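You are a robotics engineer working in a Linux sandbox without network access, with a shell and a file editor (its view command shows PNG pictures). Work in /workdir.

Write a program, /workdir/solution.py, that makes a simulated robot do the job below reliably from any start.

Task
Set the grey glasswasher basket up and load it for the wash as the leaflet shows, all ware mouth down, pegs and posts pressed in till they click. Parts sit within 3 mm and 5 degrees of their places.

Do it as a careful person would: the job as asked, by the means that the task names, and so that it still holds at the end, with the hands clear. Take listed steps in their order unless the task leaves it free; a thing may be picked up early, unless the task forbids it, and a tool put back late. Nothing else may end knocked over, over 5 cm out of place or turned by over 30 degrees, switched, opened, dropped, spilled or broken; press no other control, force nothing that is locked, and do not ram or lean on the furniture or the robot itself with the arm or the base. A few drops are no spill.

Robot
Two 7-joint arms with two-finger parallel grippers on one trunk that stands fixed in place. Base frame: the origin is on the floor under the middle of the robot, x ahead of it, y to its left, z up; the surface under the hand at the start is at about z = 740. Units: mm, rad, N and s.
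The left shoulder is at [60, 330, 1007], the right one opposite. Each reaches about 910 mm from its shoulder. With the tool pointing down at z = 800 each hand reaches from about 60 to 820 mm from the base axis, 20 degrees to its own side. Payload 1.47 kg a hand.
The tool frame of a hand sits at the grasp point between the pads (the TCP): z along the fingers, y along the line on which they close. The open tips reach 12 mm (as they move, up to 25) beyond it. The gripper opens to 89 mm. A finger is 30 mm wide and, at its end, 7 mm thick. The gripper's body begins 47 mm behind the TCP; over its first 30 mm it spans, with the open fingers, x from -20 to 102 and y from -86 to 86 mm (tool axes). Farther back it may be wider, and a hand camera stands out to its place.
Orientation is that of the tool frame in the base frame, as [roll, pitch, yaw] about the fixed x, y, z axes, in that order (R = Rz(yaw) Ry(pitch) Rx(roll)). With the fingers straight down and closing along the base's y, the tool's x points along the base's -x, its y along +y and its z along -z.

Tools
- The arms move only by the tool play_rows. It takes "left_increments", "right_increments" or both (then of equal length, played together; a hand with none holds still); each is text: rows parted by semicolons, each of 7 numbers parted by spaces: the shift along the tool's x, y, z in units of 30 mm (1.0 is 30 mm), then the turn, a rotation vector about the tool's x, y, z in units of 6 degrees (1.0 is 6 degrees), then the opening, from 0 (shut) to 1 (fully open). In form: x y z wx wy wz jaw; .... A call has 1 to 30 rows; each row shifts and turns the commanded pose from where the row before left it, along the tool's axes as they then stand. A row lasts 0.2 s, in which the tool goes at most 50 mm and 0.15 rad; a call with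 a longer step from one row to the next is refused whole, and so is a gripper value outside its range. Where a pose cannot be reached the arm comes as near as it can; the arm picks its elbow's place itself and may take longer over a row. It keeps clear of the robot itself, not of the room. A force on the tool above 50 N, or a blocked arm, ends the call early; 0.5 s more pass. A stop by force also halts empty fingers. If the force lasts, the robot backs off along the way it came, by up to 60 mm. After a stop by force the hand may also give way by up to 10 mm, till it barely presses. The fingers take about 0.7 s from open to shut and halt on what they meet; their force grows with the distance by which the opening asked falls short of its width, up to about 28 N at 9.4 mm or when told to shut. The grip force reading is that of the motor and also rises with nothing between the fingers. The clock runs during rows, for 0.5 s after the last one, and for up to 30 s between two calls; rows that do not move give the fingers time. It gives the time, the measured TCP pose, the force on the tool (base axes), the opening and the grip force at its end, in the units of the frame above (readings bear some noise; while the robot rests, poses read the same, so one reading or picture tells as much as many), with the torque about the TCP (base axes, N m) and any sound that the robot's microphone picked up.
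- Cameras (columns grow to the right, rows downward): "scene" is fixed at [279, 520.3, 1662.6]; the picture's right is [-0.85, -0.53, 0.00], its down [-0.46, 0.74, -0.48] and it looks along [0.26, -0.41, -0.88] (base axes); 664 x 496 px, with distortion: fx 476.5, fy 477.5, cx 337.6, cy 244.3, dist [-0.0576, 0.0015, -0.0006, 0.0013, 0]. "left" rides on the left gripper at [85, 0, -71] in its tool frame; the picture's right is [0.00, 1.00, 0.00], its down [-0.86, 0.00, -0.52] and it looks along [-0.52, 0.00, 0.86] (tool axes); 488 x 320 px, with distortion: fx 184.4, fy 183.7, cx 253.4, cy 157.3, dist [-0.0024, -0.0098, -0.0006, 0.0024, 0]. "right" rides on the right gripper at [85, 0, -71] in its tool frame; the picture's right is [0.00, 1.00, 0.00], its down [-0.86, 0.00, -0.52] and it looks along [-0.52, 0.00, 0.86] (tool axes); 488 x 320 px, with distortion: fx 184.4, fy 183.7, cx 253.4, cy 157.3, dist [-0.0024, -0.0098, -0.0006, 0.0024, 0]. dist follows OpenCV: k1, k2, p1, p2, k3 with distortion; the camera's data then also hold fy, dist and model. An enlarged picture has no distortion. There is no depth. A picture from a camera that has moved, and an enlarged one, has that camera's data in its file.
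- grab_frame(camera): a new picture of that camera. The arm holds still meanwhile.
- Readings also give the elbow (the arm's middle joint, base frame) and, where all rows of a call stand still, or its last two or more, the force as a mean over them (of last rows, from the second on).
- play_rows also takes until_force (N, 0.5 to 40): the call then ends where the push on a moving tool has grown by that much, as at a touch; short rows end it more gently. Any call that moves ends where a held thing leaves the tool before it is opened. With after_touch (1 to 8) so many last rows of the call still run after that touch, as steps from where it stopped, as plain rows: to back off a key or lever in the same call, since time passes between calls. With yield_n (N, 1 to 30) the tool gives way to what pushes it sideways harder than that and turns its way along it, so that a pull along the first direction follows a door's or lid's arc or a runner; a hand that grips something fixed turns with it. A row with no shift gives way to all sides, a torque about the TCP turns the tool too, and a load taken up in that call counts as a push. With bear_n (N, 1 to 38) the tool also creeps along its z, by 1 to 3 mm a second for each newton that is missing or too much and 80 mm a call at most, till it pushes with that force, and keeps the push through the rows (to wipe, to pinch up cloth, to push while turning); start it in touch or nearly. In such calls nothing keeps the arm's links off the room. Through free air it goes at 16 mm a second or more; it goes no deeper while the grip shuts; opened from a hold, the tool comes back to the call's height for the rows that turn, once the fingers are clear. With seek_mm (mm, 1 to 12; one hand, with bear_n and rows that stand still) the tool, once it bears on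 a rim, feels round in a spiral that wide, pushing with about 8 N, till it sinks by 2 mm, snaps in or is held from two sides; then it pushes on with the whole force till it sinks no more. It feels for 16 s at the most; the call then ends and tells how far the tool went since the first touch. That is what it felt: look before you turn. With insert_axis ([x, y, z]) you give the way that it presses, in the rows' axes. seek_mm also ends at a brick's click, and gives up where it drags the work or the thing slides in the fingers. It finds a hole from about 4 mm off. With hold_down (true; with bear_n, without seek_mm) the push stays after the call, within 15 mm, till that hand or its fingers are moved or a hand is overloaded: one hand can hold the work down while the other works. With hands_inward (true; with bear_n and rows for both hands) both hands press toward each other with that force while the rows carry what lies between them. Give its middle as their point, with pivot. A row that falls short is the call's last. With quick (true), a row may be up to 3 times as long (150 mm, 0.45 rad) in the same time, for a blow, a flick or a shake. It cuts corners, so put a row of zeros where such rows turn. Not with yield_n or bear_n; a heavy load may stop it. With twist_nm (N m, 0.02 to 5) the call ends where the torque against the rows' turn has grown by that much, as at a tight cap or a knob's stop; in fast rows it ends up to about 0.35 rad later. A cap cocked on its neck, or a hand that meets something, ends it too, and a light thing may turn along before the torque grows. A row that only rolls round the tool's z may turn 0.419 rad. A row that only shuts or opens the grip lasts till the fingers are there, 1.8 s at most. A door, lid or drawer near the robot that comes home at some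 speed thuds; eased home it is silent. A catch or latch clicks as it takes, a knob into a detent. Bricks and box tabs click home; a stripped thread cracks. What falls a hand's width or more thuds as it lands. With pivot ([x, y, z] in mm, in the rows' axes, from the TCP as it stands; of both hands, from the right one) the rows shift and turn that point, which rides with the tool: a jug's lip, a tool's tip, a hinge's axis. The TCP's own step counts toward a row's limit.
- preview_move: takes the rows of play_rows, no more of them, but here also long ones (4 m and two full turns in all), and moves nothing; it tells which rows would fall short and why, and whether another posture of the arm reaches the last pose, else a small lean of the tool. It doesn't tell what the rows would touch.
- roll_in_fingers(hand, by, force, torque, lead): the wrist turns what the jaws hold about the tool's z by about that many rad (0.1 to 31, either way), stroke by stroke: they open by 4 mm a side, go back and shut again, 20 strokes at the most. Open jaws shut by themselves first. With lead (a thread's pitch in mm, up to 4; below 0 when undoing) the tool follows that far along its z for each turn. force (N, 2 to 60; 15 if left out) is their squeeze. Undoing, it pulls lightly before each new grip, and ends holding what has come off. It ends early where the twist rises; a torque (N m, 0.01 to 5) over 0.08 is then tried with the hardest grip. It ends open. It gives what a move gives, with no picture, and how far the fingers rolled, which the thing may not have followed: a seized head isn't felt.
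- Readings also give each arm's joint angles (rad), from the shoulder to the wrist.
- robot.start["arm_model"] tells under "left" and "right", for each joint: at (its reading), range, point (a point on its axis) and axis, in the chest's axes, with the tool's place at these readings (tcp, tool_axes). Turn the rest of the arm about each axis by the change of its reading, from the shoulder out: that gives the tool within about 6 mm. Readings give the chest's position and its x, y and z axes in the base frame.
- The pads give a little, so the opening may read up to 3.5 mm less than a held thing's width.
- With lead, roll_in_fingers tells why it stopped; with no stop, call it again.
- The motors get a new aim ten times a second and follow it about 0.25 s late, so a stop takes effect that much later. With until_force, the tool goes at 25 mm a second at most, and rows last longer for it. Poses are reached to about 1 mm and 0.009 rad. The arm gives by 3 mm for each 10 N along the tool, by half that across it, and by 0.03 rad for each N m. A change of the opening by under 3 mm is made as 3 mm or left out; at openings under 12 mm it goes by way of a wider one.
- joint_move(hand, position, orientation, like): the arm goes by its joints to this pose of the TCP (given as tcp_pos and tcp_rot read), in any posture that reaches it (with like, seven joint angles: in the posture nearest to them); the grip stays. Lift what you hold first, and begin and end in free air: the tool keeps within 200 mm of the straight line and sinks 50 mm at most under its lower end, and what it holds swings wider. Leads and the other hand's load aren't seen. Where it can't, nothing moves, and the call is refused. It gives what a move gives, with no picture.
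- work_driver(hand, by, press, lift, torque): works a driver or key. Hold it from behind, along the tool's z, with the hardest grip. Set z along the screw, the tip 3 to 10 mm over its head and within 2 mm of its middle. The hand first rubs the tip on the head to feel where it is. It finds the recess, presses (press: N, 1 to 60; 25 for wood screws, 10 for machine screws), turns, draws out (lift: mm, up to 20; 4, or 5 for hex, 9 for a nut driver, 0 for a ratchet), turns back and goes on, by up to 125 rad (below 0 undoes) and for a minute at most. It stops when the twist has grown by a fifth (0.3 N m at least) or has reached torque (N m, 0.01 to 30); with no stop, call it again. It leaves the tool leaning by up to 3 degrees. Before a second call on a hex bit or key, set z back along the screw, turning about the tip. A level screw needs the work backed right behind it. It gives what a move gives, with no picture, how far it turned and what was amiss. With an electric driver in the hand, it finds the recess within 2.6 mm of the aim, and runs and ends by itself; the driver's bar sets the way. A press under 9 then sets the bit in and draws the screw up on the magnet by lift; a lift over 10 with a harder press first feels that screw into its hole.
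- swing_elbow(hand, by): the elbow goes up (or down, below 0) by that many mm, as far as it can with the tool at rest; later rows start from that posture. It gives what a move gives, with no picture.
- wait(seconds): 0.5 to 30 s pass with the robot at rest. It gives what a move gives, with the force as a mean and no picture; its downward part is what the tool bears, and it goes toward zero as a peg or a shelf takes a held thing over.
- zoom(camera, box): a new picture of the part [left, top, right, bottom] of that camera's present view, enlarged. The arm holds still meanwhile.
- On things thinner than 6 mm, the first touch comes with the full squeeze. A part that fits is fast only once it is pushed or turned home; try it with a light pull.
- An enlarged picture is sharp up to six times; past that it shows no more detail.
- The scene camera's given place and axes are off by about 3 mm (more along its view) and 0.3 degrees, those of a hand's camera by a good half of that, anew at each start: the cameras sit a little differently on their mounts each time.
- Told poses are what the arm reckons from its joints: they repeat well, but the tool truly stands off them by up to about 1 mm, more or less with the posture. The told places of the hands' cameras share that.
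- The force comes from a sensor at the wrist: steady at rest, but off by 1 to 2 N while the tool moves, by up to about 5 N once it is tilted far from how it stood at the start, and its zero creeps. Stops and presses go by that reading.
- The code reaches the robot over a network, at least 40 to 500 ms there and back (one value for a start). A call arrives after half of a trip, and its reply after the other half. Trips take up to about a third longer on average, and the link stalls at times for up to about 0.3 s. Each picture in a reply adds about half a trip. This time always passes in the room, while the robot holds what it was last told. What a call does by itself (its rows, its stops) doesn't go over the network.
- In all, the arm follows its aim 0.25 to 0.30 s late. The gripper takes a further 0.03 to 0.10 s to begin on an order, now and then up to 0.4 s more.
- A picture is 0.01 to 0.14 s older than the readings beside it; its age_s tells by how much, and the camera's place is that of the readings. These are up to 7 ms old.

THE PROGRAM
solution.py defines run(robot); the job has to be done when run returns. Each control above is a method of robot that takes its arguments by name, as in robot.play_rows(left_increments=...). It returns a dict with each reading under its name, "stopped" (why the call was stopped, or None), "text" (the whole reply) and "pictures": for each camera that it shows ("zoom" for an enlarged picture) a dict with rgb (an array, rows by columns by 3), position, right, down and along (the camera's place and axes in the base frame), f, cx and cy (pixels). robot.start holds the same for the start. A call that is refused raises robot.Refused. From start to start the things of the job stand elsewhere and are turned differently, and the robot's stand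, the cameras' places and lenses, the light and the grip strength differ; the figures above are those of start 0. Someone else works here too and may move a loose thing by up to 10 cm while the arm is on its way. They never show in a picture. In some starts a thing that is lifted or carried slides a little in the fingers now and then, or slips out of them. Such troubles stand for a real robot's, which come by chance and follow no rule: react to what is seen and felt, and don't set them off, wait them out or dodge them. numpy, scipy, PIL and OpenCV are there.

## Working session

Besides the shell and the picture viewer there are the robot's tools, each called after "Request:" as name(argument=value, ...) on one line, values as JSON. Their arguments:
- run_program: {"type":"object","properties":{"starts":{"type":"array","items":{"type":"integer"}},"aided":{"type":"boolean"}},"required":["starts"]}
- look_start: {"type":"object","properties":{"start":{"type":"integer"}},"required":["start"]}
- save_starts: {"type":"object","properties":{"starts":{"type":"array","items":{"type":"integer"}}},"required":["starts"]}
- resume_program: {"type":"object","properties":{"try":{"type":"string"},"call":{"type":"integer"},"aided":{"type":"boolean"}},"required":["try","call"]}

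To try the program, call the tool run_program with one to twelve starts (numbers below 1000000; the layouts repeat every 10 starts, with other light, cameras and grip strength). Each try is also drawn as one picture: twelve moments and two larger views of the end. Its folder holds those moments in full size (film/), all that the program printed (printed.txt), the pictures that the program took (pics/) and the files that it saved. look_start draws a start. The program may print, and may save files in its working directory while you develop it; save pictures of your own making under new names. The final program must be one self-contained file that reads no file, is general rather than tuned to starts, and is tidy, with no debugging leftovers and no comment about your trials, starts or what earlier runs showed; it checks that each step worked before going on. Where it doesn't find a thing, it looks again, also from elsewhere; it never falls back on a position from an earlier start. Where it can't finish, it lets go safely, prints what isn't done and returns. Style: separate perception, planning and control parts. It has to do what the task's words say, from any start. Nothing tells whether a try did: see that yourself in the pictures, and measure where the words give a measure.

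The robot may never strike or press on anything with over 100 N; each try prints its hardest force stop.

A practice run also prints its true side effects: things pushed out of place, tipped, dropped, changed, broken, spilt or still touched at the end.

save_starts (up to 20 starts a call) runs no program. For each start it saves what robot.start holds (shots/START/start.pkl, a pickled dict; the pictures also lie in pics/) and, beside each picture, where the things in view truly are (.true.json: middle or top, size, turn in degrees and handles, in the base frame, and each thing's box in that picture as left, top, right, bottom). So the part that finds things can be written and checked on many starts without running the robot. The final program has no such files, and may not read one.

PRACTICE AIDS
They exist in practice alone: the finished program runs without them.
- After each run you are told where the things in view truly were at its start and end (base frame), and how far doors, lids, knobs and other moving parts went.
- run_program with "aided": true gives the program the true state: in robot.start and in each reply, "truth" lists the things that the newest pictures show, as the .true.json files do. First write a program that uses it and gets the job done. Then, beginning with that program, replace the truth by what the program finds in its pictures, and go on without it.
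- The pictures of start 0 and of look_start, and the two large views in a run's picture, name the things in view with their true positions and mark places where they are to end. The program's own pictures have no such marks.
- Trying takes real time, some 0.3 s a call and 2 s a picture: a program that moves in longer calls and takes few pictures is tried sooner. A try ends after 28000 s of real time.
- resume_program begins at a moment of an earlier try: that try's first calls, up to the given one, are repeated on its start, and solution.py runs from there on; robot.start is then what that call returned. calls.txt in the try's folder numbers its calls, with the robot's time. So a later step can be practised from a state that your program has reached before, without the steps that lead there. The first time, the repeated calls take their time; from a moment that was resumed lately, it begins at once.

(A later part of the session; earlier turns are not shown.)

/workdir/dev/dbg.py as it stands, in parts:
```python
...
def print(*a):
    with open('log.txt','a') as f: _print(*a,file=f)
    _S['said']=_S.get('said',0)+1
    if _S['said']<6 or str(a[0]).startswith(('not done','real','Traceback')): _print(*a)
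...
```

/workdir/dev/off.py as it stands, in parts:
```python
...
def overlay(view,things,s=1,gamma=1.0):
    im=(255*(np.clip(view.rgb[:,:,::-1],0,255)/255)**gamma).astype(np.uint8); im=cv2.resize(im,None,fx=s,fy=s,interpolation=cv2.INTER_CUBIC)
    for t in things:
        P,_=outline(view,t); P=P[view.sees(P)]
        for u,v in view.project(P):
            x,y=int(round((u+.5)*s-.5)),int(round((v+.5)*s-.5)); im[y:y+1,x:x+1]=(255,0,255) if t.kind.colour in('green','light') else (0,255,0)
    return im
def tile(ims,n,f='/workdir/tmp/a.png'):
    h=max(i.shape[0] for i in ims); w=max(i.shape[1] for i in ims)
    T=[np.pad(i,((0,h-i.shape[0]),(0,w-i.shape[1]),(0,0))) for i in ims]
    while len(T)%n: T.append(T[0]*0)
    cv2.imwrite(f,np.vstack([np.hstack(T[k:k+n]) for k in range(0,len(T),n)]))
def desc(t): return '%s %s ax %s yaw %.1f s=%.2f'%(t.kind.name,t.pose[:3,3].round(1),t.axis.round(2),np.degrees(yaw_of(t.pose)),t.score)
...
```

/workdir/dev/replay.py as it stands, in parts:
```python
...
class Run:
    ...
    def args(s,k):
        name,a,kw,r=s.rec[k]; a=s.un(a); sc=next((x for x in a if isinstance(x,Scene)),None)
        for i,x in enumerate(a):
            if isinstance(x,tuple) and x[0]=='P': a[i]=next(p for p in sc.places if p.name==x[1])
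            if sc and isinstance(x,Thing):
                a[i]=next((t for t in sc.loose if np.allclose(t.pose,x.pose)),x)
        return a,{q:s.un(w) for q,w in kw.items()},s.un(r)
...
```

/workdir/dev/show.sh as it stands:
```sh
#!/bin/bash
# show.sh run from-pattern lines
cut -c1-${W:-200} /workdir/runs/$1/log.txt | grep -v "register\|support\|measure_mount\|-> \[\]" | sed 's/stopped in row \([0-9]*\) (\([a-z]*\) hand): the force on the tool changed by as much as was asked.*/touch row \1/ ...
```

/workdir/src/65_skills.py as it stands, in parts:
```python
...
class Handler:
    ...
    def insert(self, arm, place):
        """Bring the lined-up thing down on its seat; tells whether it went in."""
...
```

```bash
cd /workdir && dev/show.sh 021_start50 "> inspect" 75 | cut -c1-190; echo; grep -n "ERR" runs/021_start50/log.txt | head -5 | cut -c1-200; grep -n "ERR" runs/021_start57/log.txt | head -5 | cut -c1-200; for r in 50 57; do grep "find_in_hand\|> seat\|did not\|shifted" runs/021_start$r/log.txt | head -75 | cut -c1-170; done
```

```text
[ 52 #40] > inspect <long divider [ 568. -171.9 793.3] ax[ 0.01 -0. 1. ] yaw90.7 s0.92>
[ 76 #46] steady_fit r46 [v24 v25] -> <long divider [ 567.9 -172.6 794.9] ax[ 0.01 -0. 1. ] yaw90.8 s0.97> 
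[ 76 #46] plan_pick r47 far long divider -> [0.30 <G p[0. 0. 4.6] z[ 0. -0. -1.] w3.0/19.0 c0.13>] (10s)
[ 76 #46] plan_pick r48 far long divider -> [0.55 <G p[ 5.1 -0. 4. ] z[-0.21 0. -0.98] w3.0/19.0 c0.35>] (15s)
[ 76 #46] > pick <long divider [ 567.9 -172.6 794.9] ax[ 0.01 -0. 1. ] yaw90.8 s0.97> [v24 v25] <G p[0. 0. 4.6] z[ 0. -0. -1.] w3.0/19.0 c0.13> right
[ 87 #49] fit r49 [v24 v25 v26] -> <long divider [ 567.7 -172.7 794.9] ax[ 0.01 -0. 1. ] yaw90.8 s0.95> 
[ 94 #53] feel right [ -0.14 0.05 -30. ] 4 -> 30.10 of 30.0 f4 F=[ 0.2 -0.1 -0.2] q=[-0.32 0.54 0.67 1.96 -0.46 0.8 -0.97] (2s)
[ 96 #54] take right -> True w=2.9 F=[0.3 0. 0. ] (6s)
[ 97 #55] feel right [ 0. 0. 24.] 4 -> 24.50 of 24.0 f20 F=[ 0.3 0.2 -0.4] q=[-0.34 0.5 0.7 1.95 -0.42 0.84 -1. ] (2s)
[ 97 #55] plan_place r51 far long divider -> [0.13 <T [589.6 100.3 798.3] z[ 0. 0. -1.] x[0. 1. 0.]>] 
[ 97 #55] > seat right far long divider <T [589.6 100.3 798.3] z[ 0. 0. -1.] x[0. 1. 0.]>
[ 108 #60] find_in_hand r54 [v27 v28] -> <long divider [589.2 99.5 852.8] ax[-0. 0. 1.] yaw90.2 s0.93> 
[ 110 #65] find_in_hand r57 [v29 v30] -> <long divider [589.3 100. 843.6] ax[ 0.01 -0. 1. ] yaw89.7 s0.98> 
[ 113 #70] find_in_hand r60 [v31 v32] -> <long divider [590.1 100.6 844.5] ax[ 0.01 -0. 1. ] yaw89.7 s0.92> 
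[ 120 #71] feel right [ -0. -0. -52.4] 5 -> 50.90 of 52.4 f5 F=[ 0.2 -0.4 2.3] q=[ 0.36 1.03 0.59 1.08 -0.55 1.17 -0.65] (9s)
[ 123 #75] fit r63 [v33 v34] -> <long divider [589.5 100.5 793.9] ax[-0. -0. 1.] yaw89.8 s0.96> 
[ 123 #75] measure far long divider [v33 v34] -> None ERR [-0.35 -0.16 -0.24] 0.4mm 0.1deg s0.96 clicks 0 
[ 128 #77] > inspect <long divider [ 618. -171.1 793.5] ax[ 0.01 -0. 1. ] yaw90.5 s0.85>
[ 138 #82] steady_fit r64 [v35 v36] -> <long divider [ 617.3 -172.4 794. ] ax[ 0.01 -0. 1. ] yaw90.8 s0.97> 
[ 138 #82] plan_pick r65 near long divider -> [0.30 <G p[0. 0. 4.6] z[ 0. -0. -1.] w3.0/19.0 c0.13>] (2s)
[ 138 #82] plan_pick r66 near long divider -> [1.49 <G p[65.4 -0. 4. ] z[-0.21 0. -0.98] w3.0/19.0 c1.11>] (3s)
[ 138 #82] > pick <long divider [ 617.3 -172.4 794. ] ax[ 0.01 -0. 1. ] yaw90.8 s0.97> [v35 v36] <G p[0. 0. 4.6] z[ 0. -0. -1.] w3.0/19.0 c0.13> right
[ 148 #85] fit r67 [v35 v36 v37] -> <long divider [ 617.3 -172.5 794.1] ax[ 0.01 -0. 1. ] yaw90.7 s0.98> 
[ 155 #89] feel right [ -0.2 0.02 -30. ] 4 -> 30.20 of 30.0 f4 F=[ 0.4 0. -0.1] q=[-0.35 0.73 0.76 1.73 -0.61 0.94 -0.93] (2s)
[ 156 #90] take right -> True w=2.9 F=[ 0.3 -0.1 0. ] (5s)
[ 158 #91] feel right [ 0. 0. 24.] 4 -> 23.80 of 24.0 f20 F=[ 0.6 -0.2 -0.2] q=[-0.37 0.69 0.78 1.72 -0.57 0.98 -0.95] (3s)
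[ 158 #91] plan_place r69 near long divider -> [0.13 <T [520.5 100.6 799.3] z[ 0. -0. -1.] x[ 0. 1. -0.]>] 
[ 158 #91] > seat right near long divider <T [520.5 100.6 799.3] z[ 0. -0. -1.] x[ 0. 1. -0.]>
[ 166 #96] find_in_hand r72 [v38 v39] -> <long divider [522.1 100. 856.6] ax[0.01 0. 1. ] yaw89.7 s0.92> 
[ 168 #100] find_in_hand r75 [v40 v41] -> <long divider [520. 100.4 844. ] ax[-0. -0. 1.] yaw90.1 s0.93> 
[ 175 #101] ~ play_rows touch row 26
[ 176 #102] feel right [ -0. -0. -51.92] 5 -> 49.60 of 51.9 f5 F=[-0.2 -0.8 3.2] q=[ 0.22 0.88 0.74 1.46 -0.65 1.04 -0.46] (9s)
[ 179 #106] fit r78 [v42 v43] -> <long divider [520.1 100.8 794.5] ax[-0.01 0. 1. ] yaw90.1 s0.93> 
[ 179 #106] measure near long divider [v42 v43] -> None ERR [0.31 0.05 0.4 ] 0.7mm 0.7deg s0.93 clicks 0 
[ 182 #108] > inspect <cross divider [ 717.1 -169.9 794.1] ax[-0. -0. 1.] yaw90.7 s0.85>
[ 191 #113] steady_fit r79 [v44 v45] -> <cross divider [ 718.9 -168.1 790.4] ax[-0. -0. 1.] yaw90.8 s0.80> 
[ 191 #113] plan_pick r80 left cross divider -> [0.20 <G p[0. 0. 4.6] z[ 0. -0. -1.] w3.0/19.0 c0.02>] (3s)
[ 191 #113] plan_pick r81 left cross divider -> [8.04 <G p[66.3 3.9 12.1] z[-0.41 -0.16 -0.9 ] w3.0/19.0 c6.80>] 
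[ 191 #113] > pick <cross divider [ 718.9 -168.1 790.4] ax[-0. -0. 1.] yaw90.8 s0.80> [v44 v45] <G p[0. 0. 4.6] z[ 0. -0. -1.] w3.0/19.0 c0.02> right
[ 198 #116] fit r82 [v44 v45 v46] -> <cross divider [ 718.7 -168.4 789.8] ax[-0. -0. 1.] yaw90.8 s0.42> 
left cross divider: the cross divider is no longer where it was
[ 198 #116] > look_round <cross divider [ 718.9 -168.1 790.4] ax[-0. -0. 1.] yaw90.8 s0.80>
[ 208 #123] find_dividers r84 cross divider [v47 v48 v49] [-303.11 -33.11] -> [<cross divider [ 666.7 -171.5 795.1] ax[0. 0. 1.] yaw90.7 s0.70> <cross divider [ 716.7 -186. 794.3] ax[-0. 0. 
[ 208 #123] > inspect <cross divider [ 666.7 -171.5 795.1] ax[0. 0. 1.] yaw90.7 s0.70>
[ 214 #127] steady_fit r85 [v50 v51] -> <cross divider [ 667.1 -172.2 793.7] ax[0. 0. 1.] yaw90.7 s0.77> 
[ 214 #127] plan_pick r86 left cross divider -> [0.20 <G p[0. 0. 4.6] z[ 0. -0. -1.] w3.0/19.0 c0.02>] 
[ 214 #127] plan_pick r87 left cross divider -> [2.64 <G p[66.3 0. 2.5] z[-0.41 -0. -0.91] w3.0/19.0 c1.93>] 
[ 214 #127] > pick <cross divider [ 667.1 -172.2 793.7] ax[0. 0. 1.] yaw90.7 s0.77> [v50 v51] <G p[0. 0. 4.6] z[ 0. -0. -1.] w3.0/19.0 c0.02> right
[ 221 #130] fit r88 [v50 v51 v52] -> <cross divider [ 667.1 -172.2 793.6] ax[ 0. -0. 1.] yaw90.7 s0.81> 
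[ 227 #132] feel right [ -0.09 0. -30. ] 4 -> 30.60 of 30.0 f4 F=[0.5 0.2 0. ] q=[-0.25 0.85 0.68 1.48 -0.59 1.02 -1. ] (3s)
[ 228 #133] take right -> True w=2.9 F=[0.7 0. 0.4] (5s)
[ 230 #134] feel right [ 0. 0. 24.] 4 -> 23.80 of 24.0 f20 F=[ 0.5 0. -0.4] q=[-0.25 0.82 0.7 1.47 -0.56 1.06 -1.01] (2s)
[ 230 #134] plan_place r90 left cross divider -> [0.02 <T [554.8 137.5 797.8] z[ 0. -0. -1.] x[ 1. -0. 0.]>] 
[ 230 #134] > seat right left cross divider <T [554.8 137.5 797.8] z[ 0. -0. -1.] x[ 1. -0. 0.]>
[ 238 #139] find_in_hand r93 [v53 v54] -> <cross divider [553.8 137.2 859.1] ax[-0. -0. 1.] yaw0.1 s0.87> 
[ 241 #144] find_in_hand r96 [v55 v56] -> <cross divider [554.2 138.1 848. ] ax[0. 0. 1.] yaw-0.5 s0.83> 
[ 244 #149] find_in_hand r99 [v57 v58] -> <cross divider [554.7 137.1 847.5] ax[0.01 0. 1. ] yaw-0.5 s0.90> 
[ 247 #154] find_in_hand r102 [v59 v60] -> <cross divider [555.1 137.2 847.5] ax[0.01 0. 1. ] yaw-0.0 s0.90> 
[ 254 #155] ~ play_rows touch row 28
[ 254 #155] feel right [ -0. -0. -55.33] 5 -> 53.40 of 55.3 f5 F=[ 0.5 -0.1 0.4] q=[ 0.5 0.99 0.44 1.11 -0.41 1.13 0.94] (8s)
[ 257 #159] fit r105 [v61 v62] -> <cross divider [555.7 137.9 794.1] ax[0. 0. 1.] yaw-0.2 s0.71> 
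[ 257 #159] measure left cross divider [v61 v62] -> None ERR [ 0.75 0.25 -0.07] 0.8mm 0.2deg s0.71 clicks 0 
[ 260 #161] > inspect <cross divider [ 716.7 -186. 794.3] ax[-0. 0. 1.] yaw90.8 s0.60>
[ 268 #166] steady_fit r106 [v63 v64] -> <cross divider [ 718.4 -185.3 794.3] ax[-0. 0. 1.] yaw90.8 s0.86> 
[ 268 #166] plan_pick r107 right cross divider -> [0.19 <G p[0. 0. 4.6] z[ 0. -0. -1.] w3.0/19.0 c0.02>] (2s)
[ 268 #166] plan_pick r108 right cross divider -> [inf None] 
[ 268 #166] > pick <cross divider [ 718.4 -185.3 794.3] ax[-0. 0. 1.] yaw90.8 s0.86> [v63 v64] <G p[0. 0. 4.6] z[ 0. -0. -1.] w3.0/19.0 c0.02> right
[ 278 #169] fit r109 [v63 v64 v65] -> <cross divider [ 718.3 -185.3 794.3] ax[-0. 0. 1.] yaw90.8 s0.80> 
[ 284 #173] feel right [ 0.04 -0. -30. ] 4 -> 30.60 of 30.0 f4 F=[0.6 0.2 0.2] q=[-0.14 0.99 0.6 1.18 -0.56 1.13 -1.11] (2s)
[ 285 #174] take right -> True w=2.9 F=[0.4 0.1 0.1] (4s)
[ 287 #175] feel right [ 0. 0. 24.] 4 -> 25.00 of 24.0 f20 F=[ 0.4 0.1 -0.5] q=[-0.14 0.96 0.61 1.16 -0.54 1.17 -1.12] (2s)
[ 287 #175] plan_place r111 right cross divider -> [0.02 <T [555. 63.7 797.7] z[-0. -0. -1.] x[ 1. -0. -0.]>] 
[ 287 #175] > seat right right cross divider <T [555. 63.7 797.7] z[-0. -0. -1.] x[ 1. -0. -0.]>
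[ 296 #180] find_in_hand r114 [v66 v67] -> <cross divider [554.1 63.1 860.1] ax[-0. 0. 1.] yaw-0.1 s0.76> 
[ 301 #181] ~ play_rows touch row 16

79:[  123 #75]   measure  far long divider [v33 v34] -> None ERR [-0.35 -0.16 -0.24] 0.4mm 0.1deg s0.96 clicks 0 
103:[  179 #106]   measure  near long divider [v42 v43] -> None ERR [0.31 0.05 0.4 ] 0.7mm 0.7deg s0.93 clicks 0 
143:[  257 #159]   measure  left cross divider [v61 v62] -> None ERR [ 0.75  0.25 -0.07] 0.8mm 0.2deg s0.71 clicks 0 
623:[  976 #716]   measure  right cross divider [v160 v161] -> None ERR [ 0.54 -1.33 -0.52] 1.4mm 0.9deg s0.71 clicks 0 
670:[ 1081 #776]   measure  red peg [v175 v176] -> None ERR [ 0.15 -0.32  0.67] 0.7mm 0.5deg s0.99 clicks 1 
70:[  136 #64]   measure  far long divider [v29 v30] -> None ERR [0.63 0.24 0.1 ] 0.8mm 0.3deg s0.93 clicks 0 
91:[  198 #90]   measure  near long divider [v36 v37] -> None ERR [ 0.22 -0.47 -0.01] 0.5mm 0.2deg s0.93 clicks 0 
115:[  260 #120]   measure  left cross divider [v45 v46] -> None ERR [-0.44  0.08 -0.07] 0.5mm 0.2deg s0.83 clicks 0 
504:[ 1042 #593]   measure  right cross divider [v132 v133] -> None ERR [ 0.31  0.29 -0.07] 0.6mm 0.5deg s0.89 clicks 0 
552:[ 1175 #648]   measure  red peg [v145 v146] -> None ERR [-0.27  0.06  0.57] 0.6mm 0.3deg s1.00 clicks 1 
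[   97 #55]  > seat right far long divider <T [589.6 100.3 798.3] z[ 0.  0. -1.] x[0. 1. 0.]>
[  108 #60]   find_in_hand r54 [v27 v28] -> <long divider [589.2  99.5 852.8] ax[-0.  0.  1.] yaw90.2 s0.93>  
[  110 #65]   find_in_hand r57 [v29 v30] -> <long divider [589.3 100.  843.6] ax[ 0.01 -0.    1.  ] yaw89.7 s0.98>  
[  113 #70]   find_in_hand r60 [v31 v32] -> <long divider [590.1 100.6 844.5] ax[ 0.01 -0.    1.  ] yaw89.7 s0.92>  
[  158 #91]  > seat right near long divider <T [520.5 100.6 799.3] z[ 0. -0. -1.] x[ 0.  1. -0.]>
[  166 #96]   find_in_hand r72 [v38 v39] -> <long divider [522.1 100.  856.6] ax[0.01 0.   1.  ] yaw89.7 s0.92>  
[  168 #100]   find_in_hand r75 [v40 v41] -> <long divider [520.  100.4 844. ] ax[-0. -0.  1.] yaw90.1 s0.93>  
[  230 #134]  > seat right left cross divider <T [554.8 137.5 797.8] z[ 0. -0. -1.] x[ 1. -0.  0.]>
[  238 #139]   find_in_hand r93 [v53 v54] -> <cross divider [553.8 137.2 859.1] ax[-0. -0.  1.] yaw0.1 s0.87>  
[  241 #144]   find_in_hand r96 [v55 v56] -> <cross divider [554.2 138.1 848. ] ax[0. 0. 1.] yaw-0.5 s0.83>  
[  244 #149]   find_in_hand r99 [v57 v58] -> <cross divider [554.7 137.1 847.5] ax[0.01 0.   1.  ] yaw-0.5 s0.90>  
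[  247 #154]   find_in_hand r102 [v59 v60] -> <cross divider [555.1 137.2 847.5] ax[0.01 0.   1.  ] yaw-0.0 s0.90>  
[  287 #175]  > seat right right cross divider <T [555.   63.7 797.7] z[-0. -0. -1.] x[ 1. -0. -0.]>
[  296 #180]   find_in_hand r114 [v66 v67] -> <cross divider [554.1  63.1 860.1] ax[-0.  0.  1.] yaw-0.1 s0.76>  
right cross divider: it did not go in
[  324 #198]  > seat right right cross divider <T [554.5  63.6 797.9] z[ 0.  0. -1.] x[-1. -0. -0.]>
[  335 #204]   find_in_hand r118 [v68 v69] -> <cross divider [556.3  64.2 857.1] ax[ 0.02 -0.01  1.  ] yaw-180.0 s0.80>  
[  338 #209]   find_in_hand r121 [v70 v71] -> <cross divider [554.2  63.8 849. ] ax[-0.   -0.01  1.  ] yaw-179.9 s0.79>  
right cross divider: it did not go in
[  362 #226]  > seat right right cross divider <T [557.7  64.7 800.5] z[-0.03  0.01 -1.  ] x[ 1.    0.   -0.03]>
[  374 #232]   find_in_hand r125 [v72 v73] -> <cross divider [552.8  64.8 859.6] ax[-0.07  0.    1.  ] yaw0.1 s0.74>  
[  376 #236]   find_in_hand r128 [v74 v75] -> <cross divider [554.9  63.7 847.9] ax[0. 0. 1.] yaw0.1 s0.78>  
right cross divider: it did not go in
[  401 #253]  > seat right right cross divider <T [550.5  64.3 800.9] z[ 0.09 -0.01 -1.  ] x[-1.   -0.   -0.09]>
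[  412 #259]   find_in_hand r132 [v76 v77] -> <cross divider [556.3  64.3 861.1] ax[0.02 0.01 1.  ] yaw-179.9 s0.81>  
[  415 #264]   find_in_hand r135 [v78 v79] -> <cross divider [555.5  64.2 848.4] ax[-0. -0.  1.] yaw179.6 s0.79>  
[  418 #269]   find_in_hand r138 [v80 v81] -> <cross divider [554.4  63.7 848.1] ax[-0. -0.  1.] yaw179.7 s0.79>  
right cross divider: it did not go in
[  445 #288]  > seat right right cross divider <T [561.4  64.6 800. ] z[-0.11  0.01 -0.99] x[ 0.99  0.   -0.11]>
[  457 #294]   find_in_hand r142 [v82 v83] -> <cross divider [553.3  62.4 858.5] ax[-0.1  -0.    0.99] yaw1.5 s0.73>  
[  460 #299]   find_in_hand r145 [v84 v85] -> <cross divider [554.5  63.6 847.2] ax[ 0.01 -0.    1.  ] yaw-0.1 s0.74>  
right cross divider: it did not go in
[  484 #316]  > seat right right cross divider <T [545.8  63.  800.4] z[ 0.21 -0.01 -0.98] x[-0.98  0.02 -0.21]>
[  495 #322]   find_in_hand r149 [v86 v87] -> <cross divider [554.7  64.2 861.8] ax[-0.02 -0.    1.  ] yaw178.7 s0.78>  
[  498 #327]   find_in_hand r152 [v88 v89] -> <cross divider [554.8  63.8 847.9] ax[ 0.   -0.01  1.  ] yaw179.7 s0.77>  
right cross divider: it did not go in
[  522 #344]  > seat right right cross divider <T [564.1  65.2 798.8] z[-0.2   0.01 -0.98] x[ 0.98  0.   -0.2 ]>
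[  534 #350]   find_in_hand r156 [v90 v91] -> <cross divider [553.   65.8 859. ] ax[-0.07  0.    1.  ] yaw0.5 s0.77>  
[  536 #354]   find_in_hand r159 [v92 v93] -> <cross divider [555.   63.6 848.5] ax[-0.  0.  1.] yaw-0.1 s0.78>  
right cross divider: it did not go in
[  560 #371]  > seat right right cross divider <T [565.6  62.8 798.7] z[-0.26  0.01 -0.97] x[ 0.97  0.01 -0.26]>
[  565 #376]   find_in_hand r163 [v94 v95] -> <cross divider [554.   63.1 859.4] ax[-0.02 -0.    1.  ] yaw0.1 s0.74>  
[  568 #381]   find_in_hand r166 [v96 v97] -> <cross divider [555.3  63.8 848.6] ax[-0.   -0.01  1.  ] yaw-0.3 s0.74>  
right cross divider: it did not go in
[  592 #398]  > seat right right cross divider <T [544.3  63.7 799.4] z[ 0.28 -0.02 -0.96] x[-0.96 -0.01 -0.28]>
[  603 #404]   find_in_hand r170 [v98 v99] -> <cross divider [552.1  63.5 861.8] ax[0.01 0.01 1.  ] yaw-179.6 s0.77>  
[  606 #409]   find_in_hand r173 [v100 v101] -> <cross divider [554.6  63.3 848.6] ax[-0. -0.  1.] yaw179.9 s0.76>  
right cross divider: it did not go in
[  630 #426]  > seat right right cross divider <T [546.4  64.4 798.4] z[ 0.3  -0.01 -0.95] x[-0.95 -0.01 -0.3 ]>
[  634 #431]   find_in_hand r177 [v102 v103] -> <cross divider [556.4  64.2 859.4] ax[ 0.03 -0.01  1.  ] yaw-179.8 s0.78>  
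[  637 #436]   find_in_hand r180 [v104 v105] -> <cross divider [554.1  63.8 847.8] ax[0.01 0.01 1.  ] yaw179.8 s0.76>  
[  640 #441]   find_in_hand r183 [v106 v107] -> <cross divider [555.3  62.8 847.8] ax[0. 0. 1.] yaw179.9 s0.79>  
[  643 #446]   find_in_hand r186 [v108 v109] -> <cross divider [554.9  64.1 849.3] ax[-0.  0.  1.] yaw-180.0 s0.76>  
right cross divider: it did not go in
[  668 #464]  > seat right right cross divider <T [544.5  64.3 798.2] z[ 0.34 -0.01 -0.94] x[-0.94 -0.01 -0.34]>
[  672 #469]   find_in_hand r190 [v110 v111] -> <cross divider [556.3  64.3 859.3] ax[ 0.06 -0.    1.  ] yaw-179.5 s0.77>  
[  675 #474]   find_in_hand r193 [v112 v113] -> <cross divider [554.   63.9 848. ] ax[-0.  0.  1.] yaw-179.9 s0.73>  
[  678 #479]   find_in_hand r196 [v114 v115] -> <cross divider [554.1  64.5 848. ] ax[-0.  0.  1.] yaw-179.9 s0.75>  
[  679 #482]   find_in_hand r199 [v116 v117] -> <cross divider [554.4  64.1 847.9] ax[-0.  0.  1.] yaw180.0 s0.76>  
right cross divider: it did not go in
[  703 #499]  > seat right right cross divider <T [541.7  64.1 798.1] z[ 0.39 -0.01 -0.92] x[-0.92 -0.01 -0.39]>
[  707 #504]   find_in_hand r203 [v118 v119] -> <cross divider [555.5  64.1 859.4] ax[0.03 0.   1.  ] yaw-179.7 s0.78>  
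[  710 #509]   find_in_hand r206 [v120 v121] -> <cross divider [555.2  64.  848.6] ax[-0. -0.  1.] yaw180.0 s0.81>  
right cross divider: it did not go in
[  733 #526]  > seat right right cross divider <T [540.1  63.1 798. ] z[ 0.42 -0.   -0.91] x[-0.91 -0.01 -0.42]>
[  738 #531]   find_in_hand r210 [v122 v123] -> <cross divider [550.8  63.1 859.3] ax[0.04 0.   1.  ] yaw-179.5 s0.74>  
[  741 #536]   find_in_hand r213 [v124 v125] -> <cross divider [555.4  63.9 848.2] ax[0.01 0.   1.  ] yaw-180.0 s0.79>  
right cross divider: it did not go in
[  764 #553]  > seat right right cross divider <T [543.9  63.6 798.3] z[ 0.45 -0.   -0.89] x[-0.89 -0.01 -0.45]>
[  768 #558]   find_in_hand r217 [v126 v127] -> <cross divider [556.6  64.  859.9] ax[0.03 0.   1.  ] yaw-179.6 s0.79>  
[  771 #563]   find_in_hand r220 [v128 v129] -> <cross divider [555.7  63.2 848.3] ax[-0.  0.  1.] yaw179.8 s0.70>  
[  774 #568]   find_in_hand r223 [v130 v131] -> <cross divider [553.4  63.9 848.9] ax[-0.  0.  1.] yaw179.8 s0.77>  
[  777 #573]   find_in_hand r226 [v132 v133] -> <cross divider [555.   63.5 847.7] ax[-0.  0.  1.] yaw-179.7 s0.78>  
right cross divider: it did not go in
[  804 #593]  > seat right right cross divider <T [542.   63.7 798.5] z[ 0.49  0.   -0.87] x[-0.87 -0.01 -0.49]>
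[  113 #53]  > seat right far long divider <T [640.    0.6 799.1] z[-0.  0. -1.] x[-0.  1.  0.]>
[  123 #58]   find_in_hand r51 [v27 v28] -> <long divider [639.8   0.5 855.5] ax[-0.  0.  1.] yaw90.2 s0.97>  
[  173 #79]  > seat right near long divider <T [569.4   0.  798.8] z[ 0. -0. -1.] x[ 0.  1. -0.]>
[  184 #84]   find_in_hand r63 [v34 v35] -> <long divider [569.2   0.3 855.3] ax[-0. -0.  1.] yaw90.1 s1.00>  
[  234 #105]  > seat right left cross divider <T [605.4  37.3 798.9] z[-0.  0. -1.] x[ 1. -0. -0.]>
[  244 #110]   find_in_hand r75 [v41 v42] -> <cross divider [604.3  37.3 856.6] ax[-0. -0.  1.] yaw0.3 s0.91>  
[  248 #115]   find_in_hand r78 [v43 v44] -> <cross divider [604.5  37.8 848.4] ax[-0. -0.  1.] yaw-0.2 s0.88>  
[  335 #153]  > seat right right cross divider <T [605.1 -36.5 799.5] z[-0.  0. -1.] x[ 1.  0. -0.]>
[  345 #158]   find_in_hand r91 [v56 v57] -> <cross divider [605.3 -37.5 856.6] ax[ 0.03 -0.    1.  ] yaw0.0 s0.85>  
[  349 #163]   find_in_hand r94 [v58 v59] -> <cross divider [605.3 -36.8 848.7] ax[-0.  0.  1.] yaw0.0 s0.85>  
right cross divider: it did not go in
[  381 #180]  > seat right right cross divider <T [605.4 -36.7 803. ] z[-0.03  0.   -1.  ] x[-1.   -0.    0.03]>
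[  394 #186]   find_in_hand r98 [v60 v61] -> <cross divider [604.4 -37.2 860.3] ax[ 0.04 -0.    1.  ] yaw179.7 s0.80>  
[  398 #191]   find_in_hand r101 [v62 v63] -> <cross divider [605.7 -36.7 847.8] ax[-0.  0.  1.] yaw-179.8 s0.84>  
[  403 #196]   find_in_hand r104 [v64 v65] -> <cross divider [605.  -37.  848.9] ax[-0.  0.  1.] yaw-179.8 s0.83>  
[  408 #201]   find_in_hand r107 [v66 v67] -> <cross divider [604.4 -36.1 848.6] ax[ 0.   -0.01  1.  ] yaw-179.8 s0.82>  
right cross divider: it did not go in
[  445 #222]  > seat right right cross divider <T [604.3 -36.3 802.5] z[-0.01 -0.   -1.  ] x[ 1.    0.   -0.01]>
[  458 #228]   find_in_hand r111 [v68 v69] -> <cross divider [603.9 -37.9 861.1] ax[-0.11 -0.    0.99] yaw-0.5 s0.82>  
[  464 #233]   find_in_hand r114 [v70 v71] -> <cross divider [604.5 -36.4 848.3] ax[0. 0. 1.] yaw0.1 s0.84>  
right cross divider: it did not go in
[  495 #250]  > seat right right cross divider <T [603.5 -36.6 801.9] z[ 0.12  0.   -0.99] x[-0.99 -0.   -0.12]>
[  508 #256]   find_in_hand r118 [v72 v73] -> <cross divider [606.8 -37.9 860.6] ax[ 0.05 -0.01  1.  ] yaw179.4 s0.81>  
[  510 #259]   find_in_hand r121 [v74 v75] -> <cross divider [604.7 -36.9 848.7] ax[-0. -0.  1.] yaw179.9 s0.83>  
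right cross divider: it did not go in
[  542 #276]  > seat right right cross divider <T [608.7 -36.6 801.8] z[-0.17  0.   -0.99] x[ 0.99  0.   -0.17]>
[  554 #282]   find_in_hand r125 [v76 v77] -> <cross divider [600.3 -37.1 861.9] ax[-0.07 -0.    1.  ] yaw-0.0 s0.80>  
[  559 #287]   find_in_hand r128 [v78 v79] -> <cross divider [605.  -36.8 848.1] ax[-0.  0.  1.] yaw-0.0 s0.83>  
right cross divider: it did not go in
[  590 #304]  > seat right right cross divider <T [613.4 -36.5 801. ] z[-0.24  0.   -0.97] x[ 0.97  0.   -0.24]>
[  596 #309]   find_in_hand r132 [v80 v81] -> <cross divider [606.9 -37.4 861.5] ax[-0.02  0.01  1.  ] yaw-0.2 s0.82>  
[  601 #314]   find_in_hand r135 [v82 v83] -> <cross divider [605.2 -36.7 848.5] ax[-0.  0.  1.] yaw0.3 s0.82>  
[  606 #319]   find_in_hand r138 [v84 v85] -> <cross divider [604.4 -35.8 848.2] ax[-0.  0.  1.] yaw0.3 s0.83>  
[  610 #324]   find_in_hand r141 [v86 v87] -> <cross divider [604.2 -35.9 848.4] ax[0. 0. 1.] yaw0.3 s0.83>  
right cross divider: it did not go in
[  645 #344]  > seat right right cross divider <T [598.3 -36.6 799.5] z[ 0.27 -0.   -0.96] x[-0.96 -0.   -0.27]>
[  658 #350]   find_in_hand r145 [v88 v89] -> <cross divider [606.  -36.6 859.5] ax[0.06 0.01 1.  ] yaw179.9 s0.77>  
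[  663 #355]   find_in_hand r148 [v90 v91] -> <cross divider [604.8 -36.7 848.4] ax[0. 0. 1.] yaw179.8 s0.79>  
right cross divider: it did not go in
[  694 #372]  > seat right right cross divider <T [595.8 -36.6 798. ] z[ 0.33 -0.   -0.94] x[-0.94 -0.   -0.33]>
[  700 #377]   find_in_hand r152 [v92 v93] -> <cross divider [602.7 -36.9 859.4] ax[0.09 0.01 1.  ] yaw179.9 s0.75>  
[  705 #382]   find_in_hand r155 [v94 v95] -> <cross divider [604.7 -36.2 848.7] ax[-0.  0.  1.] yaw179.9 s0.78>  
right cross divider: it did not go in
[  736 #399]  > seat right right cross divider <T [596.8 -36.7 797.8] z[ 0.41 -0.   -0.91] x[-0.91 -0.   -0.41]>
[  742 #404]   find_in_hand r159 [v96 v97] -> <cross divider [606.2 -37.4 858. ] ax[0.08 0.01 1.  ] yaw179.3 s0.76>  
[  746 #409]   find_in_hand r162 [v98 v99] -> <cross divider [604.4 -35.9 848.4] ax[-0.  0.  1.] yaw-179.7 s0.70>  
[  751 #414]   find_in_hand r165 [v100 v101] -> <cross divider [604.3 -36.  848.2] ax[-0.  0.  1.] yaw-179.7 s0.74>  
[  756 #419]   find_in_hand r168 [v102 v103] -> <cross divider [604.9 -36.5 847.7] ax[-0.  0.  1.] yaw-179.7 s0.77>  
right cross divider: it did not go in
[  786 #436]  > seat right right cross divider <T [594.  -36.8 798.4] z[ 0.47  0.   -0.88] x[-0.88 -0.01 -0.47]>
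[  792 #441]   find_in_hand r172 [v104 v105] -> <cross divider [608.2 -37.2 859.7] ax[0.06 0.01 1.  ] yaw-180.0 s0.70>  
[  796 #446]   find_in_hand r175 [v106 v107] -> <cross divider [604.5 -37.2 848.3] ax[ 0.   -0.01  1.  ] yaw-179.8 s0.72>  
[  801 #451]   find_in_hand r178 [v108 v109] -> <cross divider [604.9 -36.8 848.3] ax[ 0.   -0.01  1.  ] yaw-179.8 s0.73>  
right cross divider: it did not go in
[  834 #469]  > seat right right cross divider <T [589.2 -36.9 797.9] z[ 0.52  0.   -0.86] x[-0.86  0.   -0.52]>
[  839 #474]   find_in_hand r182 [v110 v111] -> <cross divider [602.4 -36.8 859. ] ax[0.09 0.01 1.  ] yaw179.8 s0.69>  
[  844 #479]   find_in_hand r185 [v112 v113] -> <cross divider [604.4 -36.4 847.9] ax[ 0. -0.  1.] yaw-179.8 s0.71>  
right cross divider: it did not go in
[  874 #496]  > seat right right cross divider <T [590.4 -37.3 797.5] z[ 0.58  0.01 -0.81] x[-0.81  0.   -0.58]>
[  879 #501]   find_in_hand r189 [v114 v115] -> <cross divider [602.  -37.1 858.6] ax[0.05 0.01 1.  ] yaw179.7 s0.72>  
[  884 #506]   find_in_hand r192 [v116 v117] -> <cross divider [604.6 -36.4 848.8] ax[ 0.01 -0.    1.  ] yaw-179.8 s0.75>  
right cross divider: it did not go in
[  915 #523]  > seat right right cross divider <T [592.  -37.1 798. ] z[ 0.62  0.01 -0.78] x[-0.78  0.   -0.62]>
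[  920 #528]   find_in_hand r196 [v118 v119] -> <cross divider [601.3 -36.4 859.3] ax[0.07 0.01 1.  ] yaw179.5 s0.77>  
[  925 #533]   find_in_hand r199 [v120 v121] -> <cross divider [604.9 -36.  848.6] ax[-0.  0.  1.] yaw-179.9 s0.80>  
right cross divider: it did not go in
[  960 #552]  > seat right right cross divider <T [594.9 -37.1 797.6] z[ 0.67  0.01 -0.74] x[-0.74  0.   -0.67]>
[  966 #557]   find_in_hand r203 [v122 v123] -> <cross divider [600.1 -36.1 860. ] ax[ 0.14 -0.    0.99] yaw-179.8 s0.96>  
right cross divider: the cross divider has shifted in the fingers
[  990 #566]   find_in_hand r206 [v124 v125] -> <cross divider [ 520.5 -119.7  891.6] ax[0.01 0.51 0.86] yaw-89.9 s0.91>  
[ 1004 #575]   find_in_hand r207 [v126 v127] -> <cross divider [ 520.  -119.4  891.8] ax[0.01 0.51 0.86] yaw-90.1 s0.97>  
[ 1011 #577]  > seat left right cross divider <T [548.2 -36.4 798.4] z[ 0.  0. -1.] x[-1.  0. -0.]>
[ 1027 #584]   find_in_hand r211 [v128 v129] -> <cross divider [604.9 -35.9 855.6] ax[0.06 0.01 1.  ] yaw-0.2 s0.85>  
[ 1031 #588]   find_in_hand r214 [v130 v131] -> <cross divider [605.1 -36.5 848.6] ax[-0. -0.  1.] yaw-0.2 s0.84>  
[ 1122 #616]   find_in_hand r233 [v137 v138] -> <red peg [520.5 120.4 893. ] ax[-0.01 -0.77  0.64] yaw179.3 s0.90>  
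```

```bash
cd /workdir && cat > tmp/t1.py <<'E'
import sys; sys.path.insert(0,'/workdir/dev')
from replay import *
ims=[]
R=Run('021_start50')
for k in (79,106,114,121):
    a,kw,r=R.args(k); views=next(x for x in a if isinstance(x,list) and isinstance(x[0],View))
    for v in views: ims.append(overlay(v,[r],1))
    print(k,desc(r),[v.size for v in views])
tile(ims,4)
E
python tmp/t1.py; dev/show.sh 021_start57 "measure left cross" 30 | cut -c1-190
```

```text
79 cross divider [ 718.9 -168.1  790.4] ax [-0. -0.  1.] yaw 90.8 s=0.80 [array([488, 321]), array([488, 321])]
106 cross divider [ 718.4 -185.3  794.3] ax [-0.  0.  1.] yaw 90.8 s=0.86 [array([488, 321]), array([488, 321])]
114 cross divider [554.1  63.1 860.1] ax [-0.  0.  1.] yaw -0.1 s=0.76 [array([488, 321]), array([488, 321])]
121 cross divider [554.2  63.8 849. ] ax [-0.   -0.01  1.  ] yaw -179.9 s=0.79 [array([488, 321]), array([488, 321])]
[ 260 #120] measure left cross divider [v45 v46] -> None ERR [-0.44 0.08 -0.07] 0.5mm 0.2deg s0.83 clicks 0 
[ 265 #122] > survey [cross divider] 0
[ 300 #137] change_posture right -> None 
[ 304 #139] find_dividers r82 cross divider [v47 v48 v49 v50 v51 v52] [-559.41 135.59] -> [<cross divider [ 736.7 -297.7 794.4] ax[ 0.01 -0. 1. ] yaw88.9 s0.51>] 
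[ 304 #139] > inspect <cross divider [ 736.7 -297.7 794.4] ax[ 0.01 -0. 1. ] yaw88.9 s0.51>
[ 316 #144] steady_fit r83 [v53 v54] -> <cross divider [ 734.1 -294.7 794.4] ax[ 0.01 -0. 1. ] yaw90.1 s0.92> 
[ 316 #144] plan_pick r84 right cross divider -> [0.20 <G p[0. 0. 4.6] z[ 0. -0. -1.] w3.0/19.0 c0.01>] 
[ 316 #144] plan_pick r85 right cross divider -> [inf None] 
[ 316 #144] > pick <cross divider [ 734.1 -294.7 794.4] ax[ 0.01 -0. 1. ] yaw90.1 s0.92> [v53 v54] <G p[0. 0. 4.6] z[ 0. -0. -1.] w3.0/19.0 c0.01> right
[ 322 #147] fit r86 [v53 v54 v55] -> <cross divider [ 734.1 -294.7 794.4] ax[ 0.01 -0. 1. ] yaw90.1 s0.92> 
[ 331 #151] feel right [ -0.18 0. -30. ] 4 -> 29.80 of 30.0 f4 F=[ 0. 0. -0.1] q=[ 0.12 0.92 -0.11 1.16 0.1 1.07 -1.57] (2s)
[ 333 #152] take right -> True w=2.6 F=[0.7 0. 0. ] (6s)
[ 335 #153] feel right [ 0. 0. 24.] 4 -> 23.60 of 24.0 f20 F=[ 0.2 -0.3 -0.4] q=[ 0.12 0.89 -0.11 1.15 0.09 1.12 -1.57] (3s)
[ 335 #153] plan_place r88 right cross divider -> [0.01 <T [605.1 -36.5 799.5] z[-0. 0. -1.] x[ 1. 0. -0.]>] 
[ 335 #153] > seat right right cross divider <T [605.1 -36.5 799.5] z[-0. 0. -1.] x[ 1. 0. -0.]>
[ 345 #158] find_in_hand r91 [v56 v57] -> <cross divider [605.3 -37.5 856.6] ax[ 0.03 -0. 1. ] yaw0.0 s0.85> 
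[ 349 #163] find_in_hand r94 [v58 v59] -> <cross divider [605.3 -36.8 848.7] ax[-0. 0. 1.] yaw0.0 s0.85> 
[ 354 #164] ~ play_rows touch row 11
[ 356 #165] ~ play_rows touch row 4
[ 356 #165] feel right [ -0. -0. -56.31] 5 -> 13.70 of 56.3 f5 F=[ 0.8 -0.1 1.1] q=[ 0.76 0.62 -0.32 1.58 0.22 0.94 0.37] (6s)
[ 359 #167] ~ play_rows touch row 5
[ 360 #168] ~ play_rows touch row 4
[ 360 #168] feel right [ -0. -0. -44.21] 5 -> 2.50 of 44.2 f5 F=[ 0.5 -0.6 1.7] q=[ 0.75 0.62 -0.32 1.58 0.21 0.93 0.38] (5s)
[ 363 #170] ~ play_rows touch row 5
[ 365 #171] ~ play_rows touch row 4
[ 365 #171] feel right [ -0. -0. -42.91] 5 -> 1.70 of 42.9 f5 F=[-0.1 0.4 1. ] q=[ 0.76 0.62 -0.32 1.58 0.21 0.94 0.38] (5s)
[ 368 #173] ~ play_rows touch row 5
[ 370 #174] ~ play_rows touch row 4
[ 370 #174] feel right [ -0. -0. -43.01] 5 -> 2.30 of 43.0 f5 F=[-0.1 0.2 1.1] q=[ 0.75 0.63 -0.31 1.57 0.21 0.94 0.37] (6s)
[ 373 #176] ~ play_rows touch row 5
```

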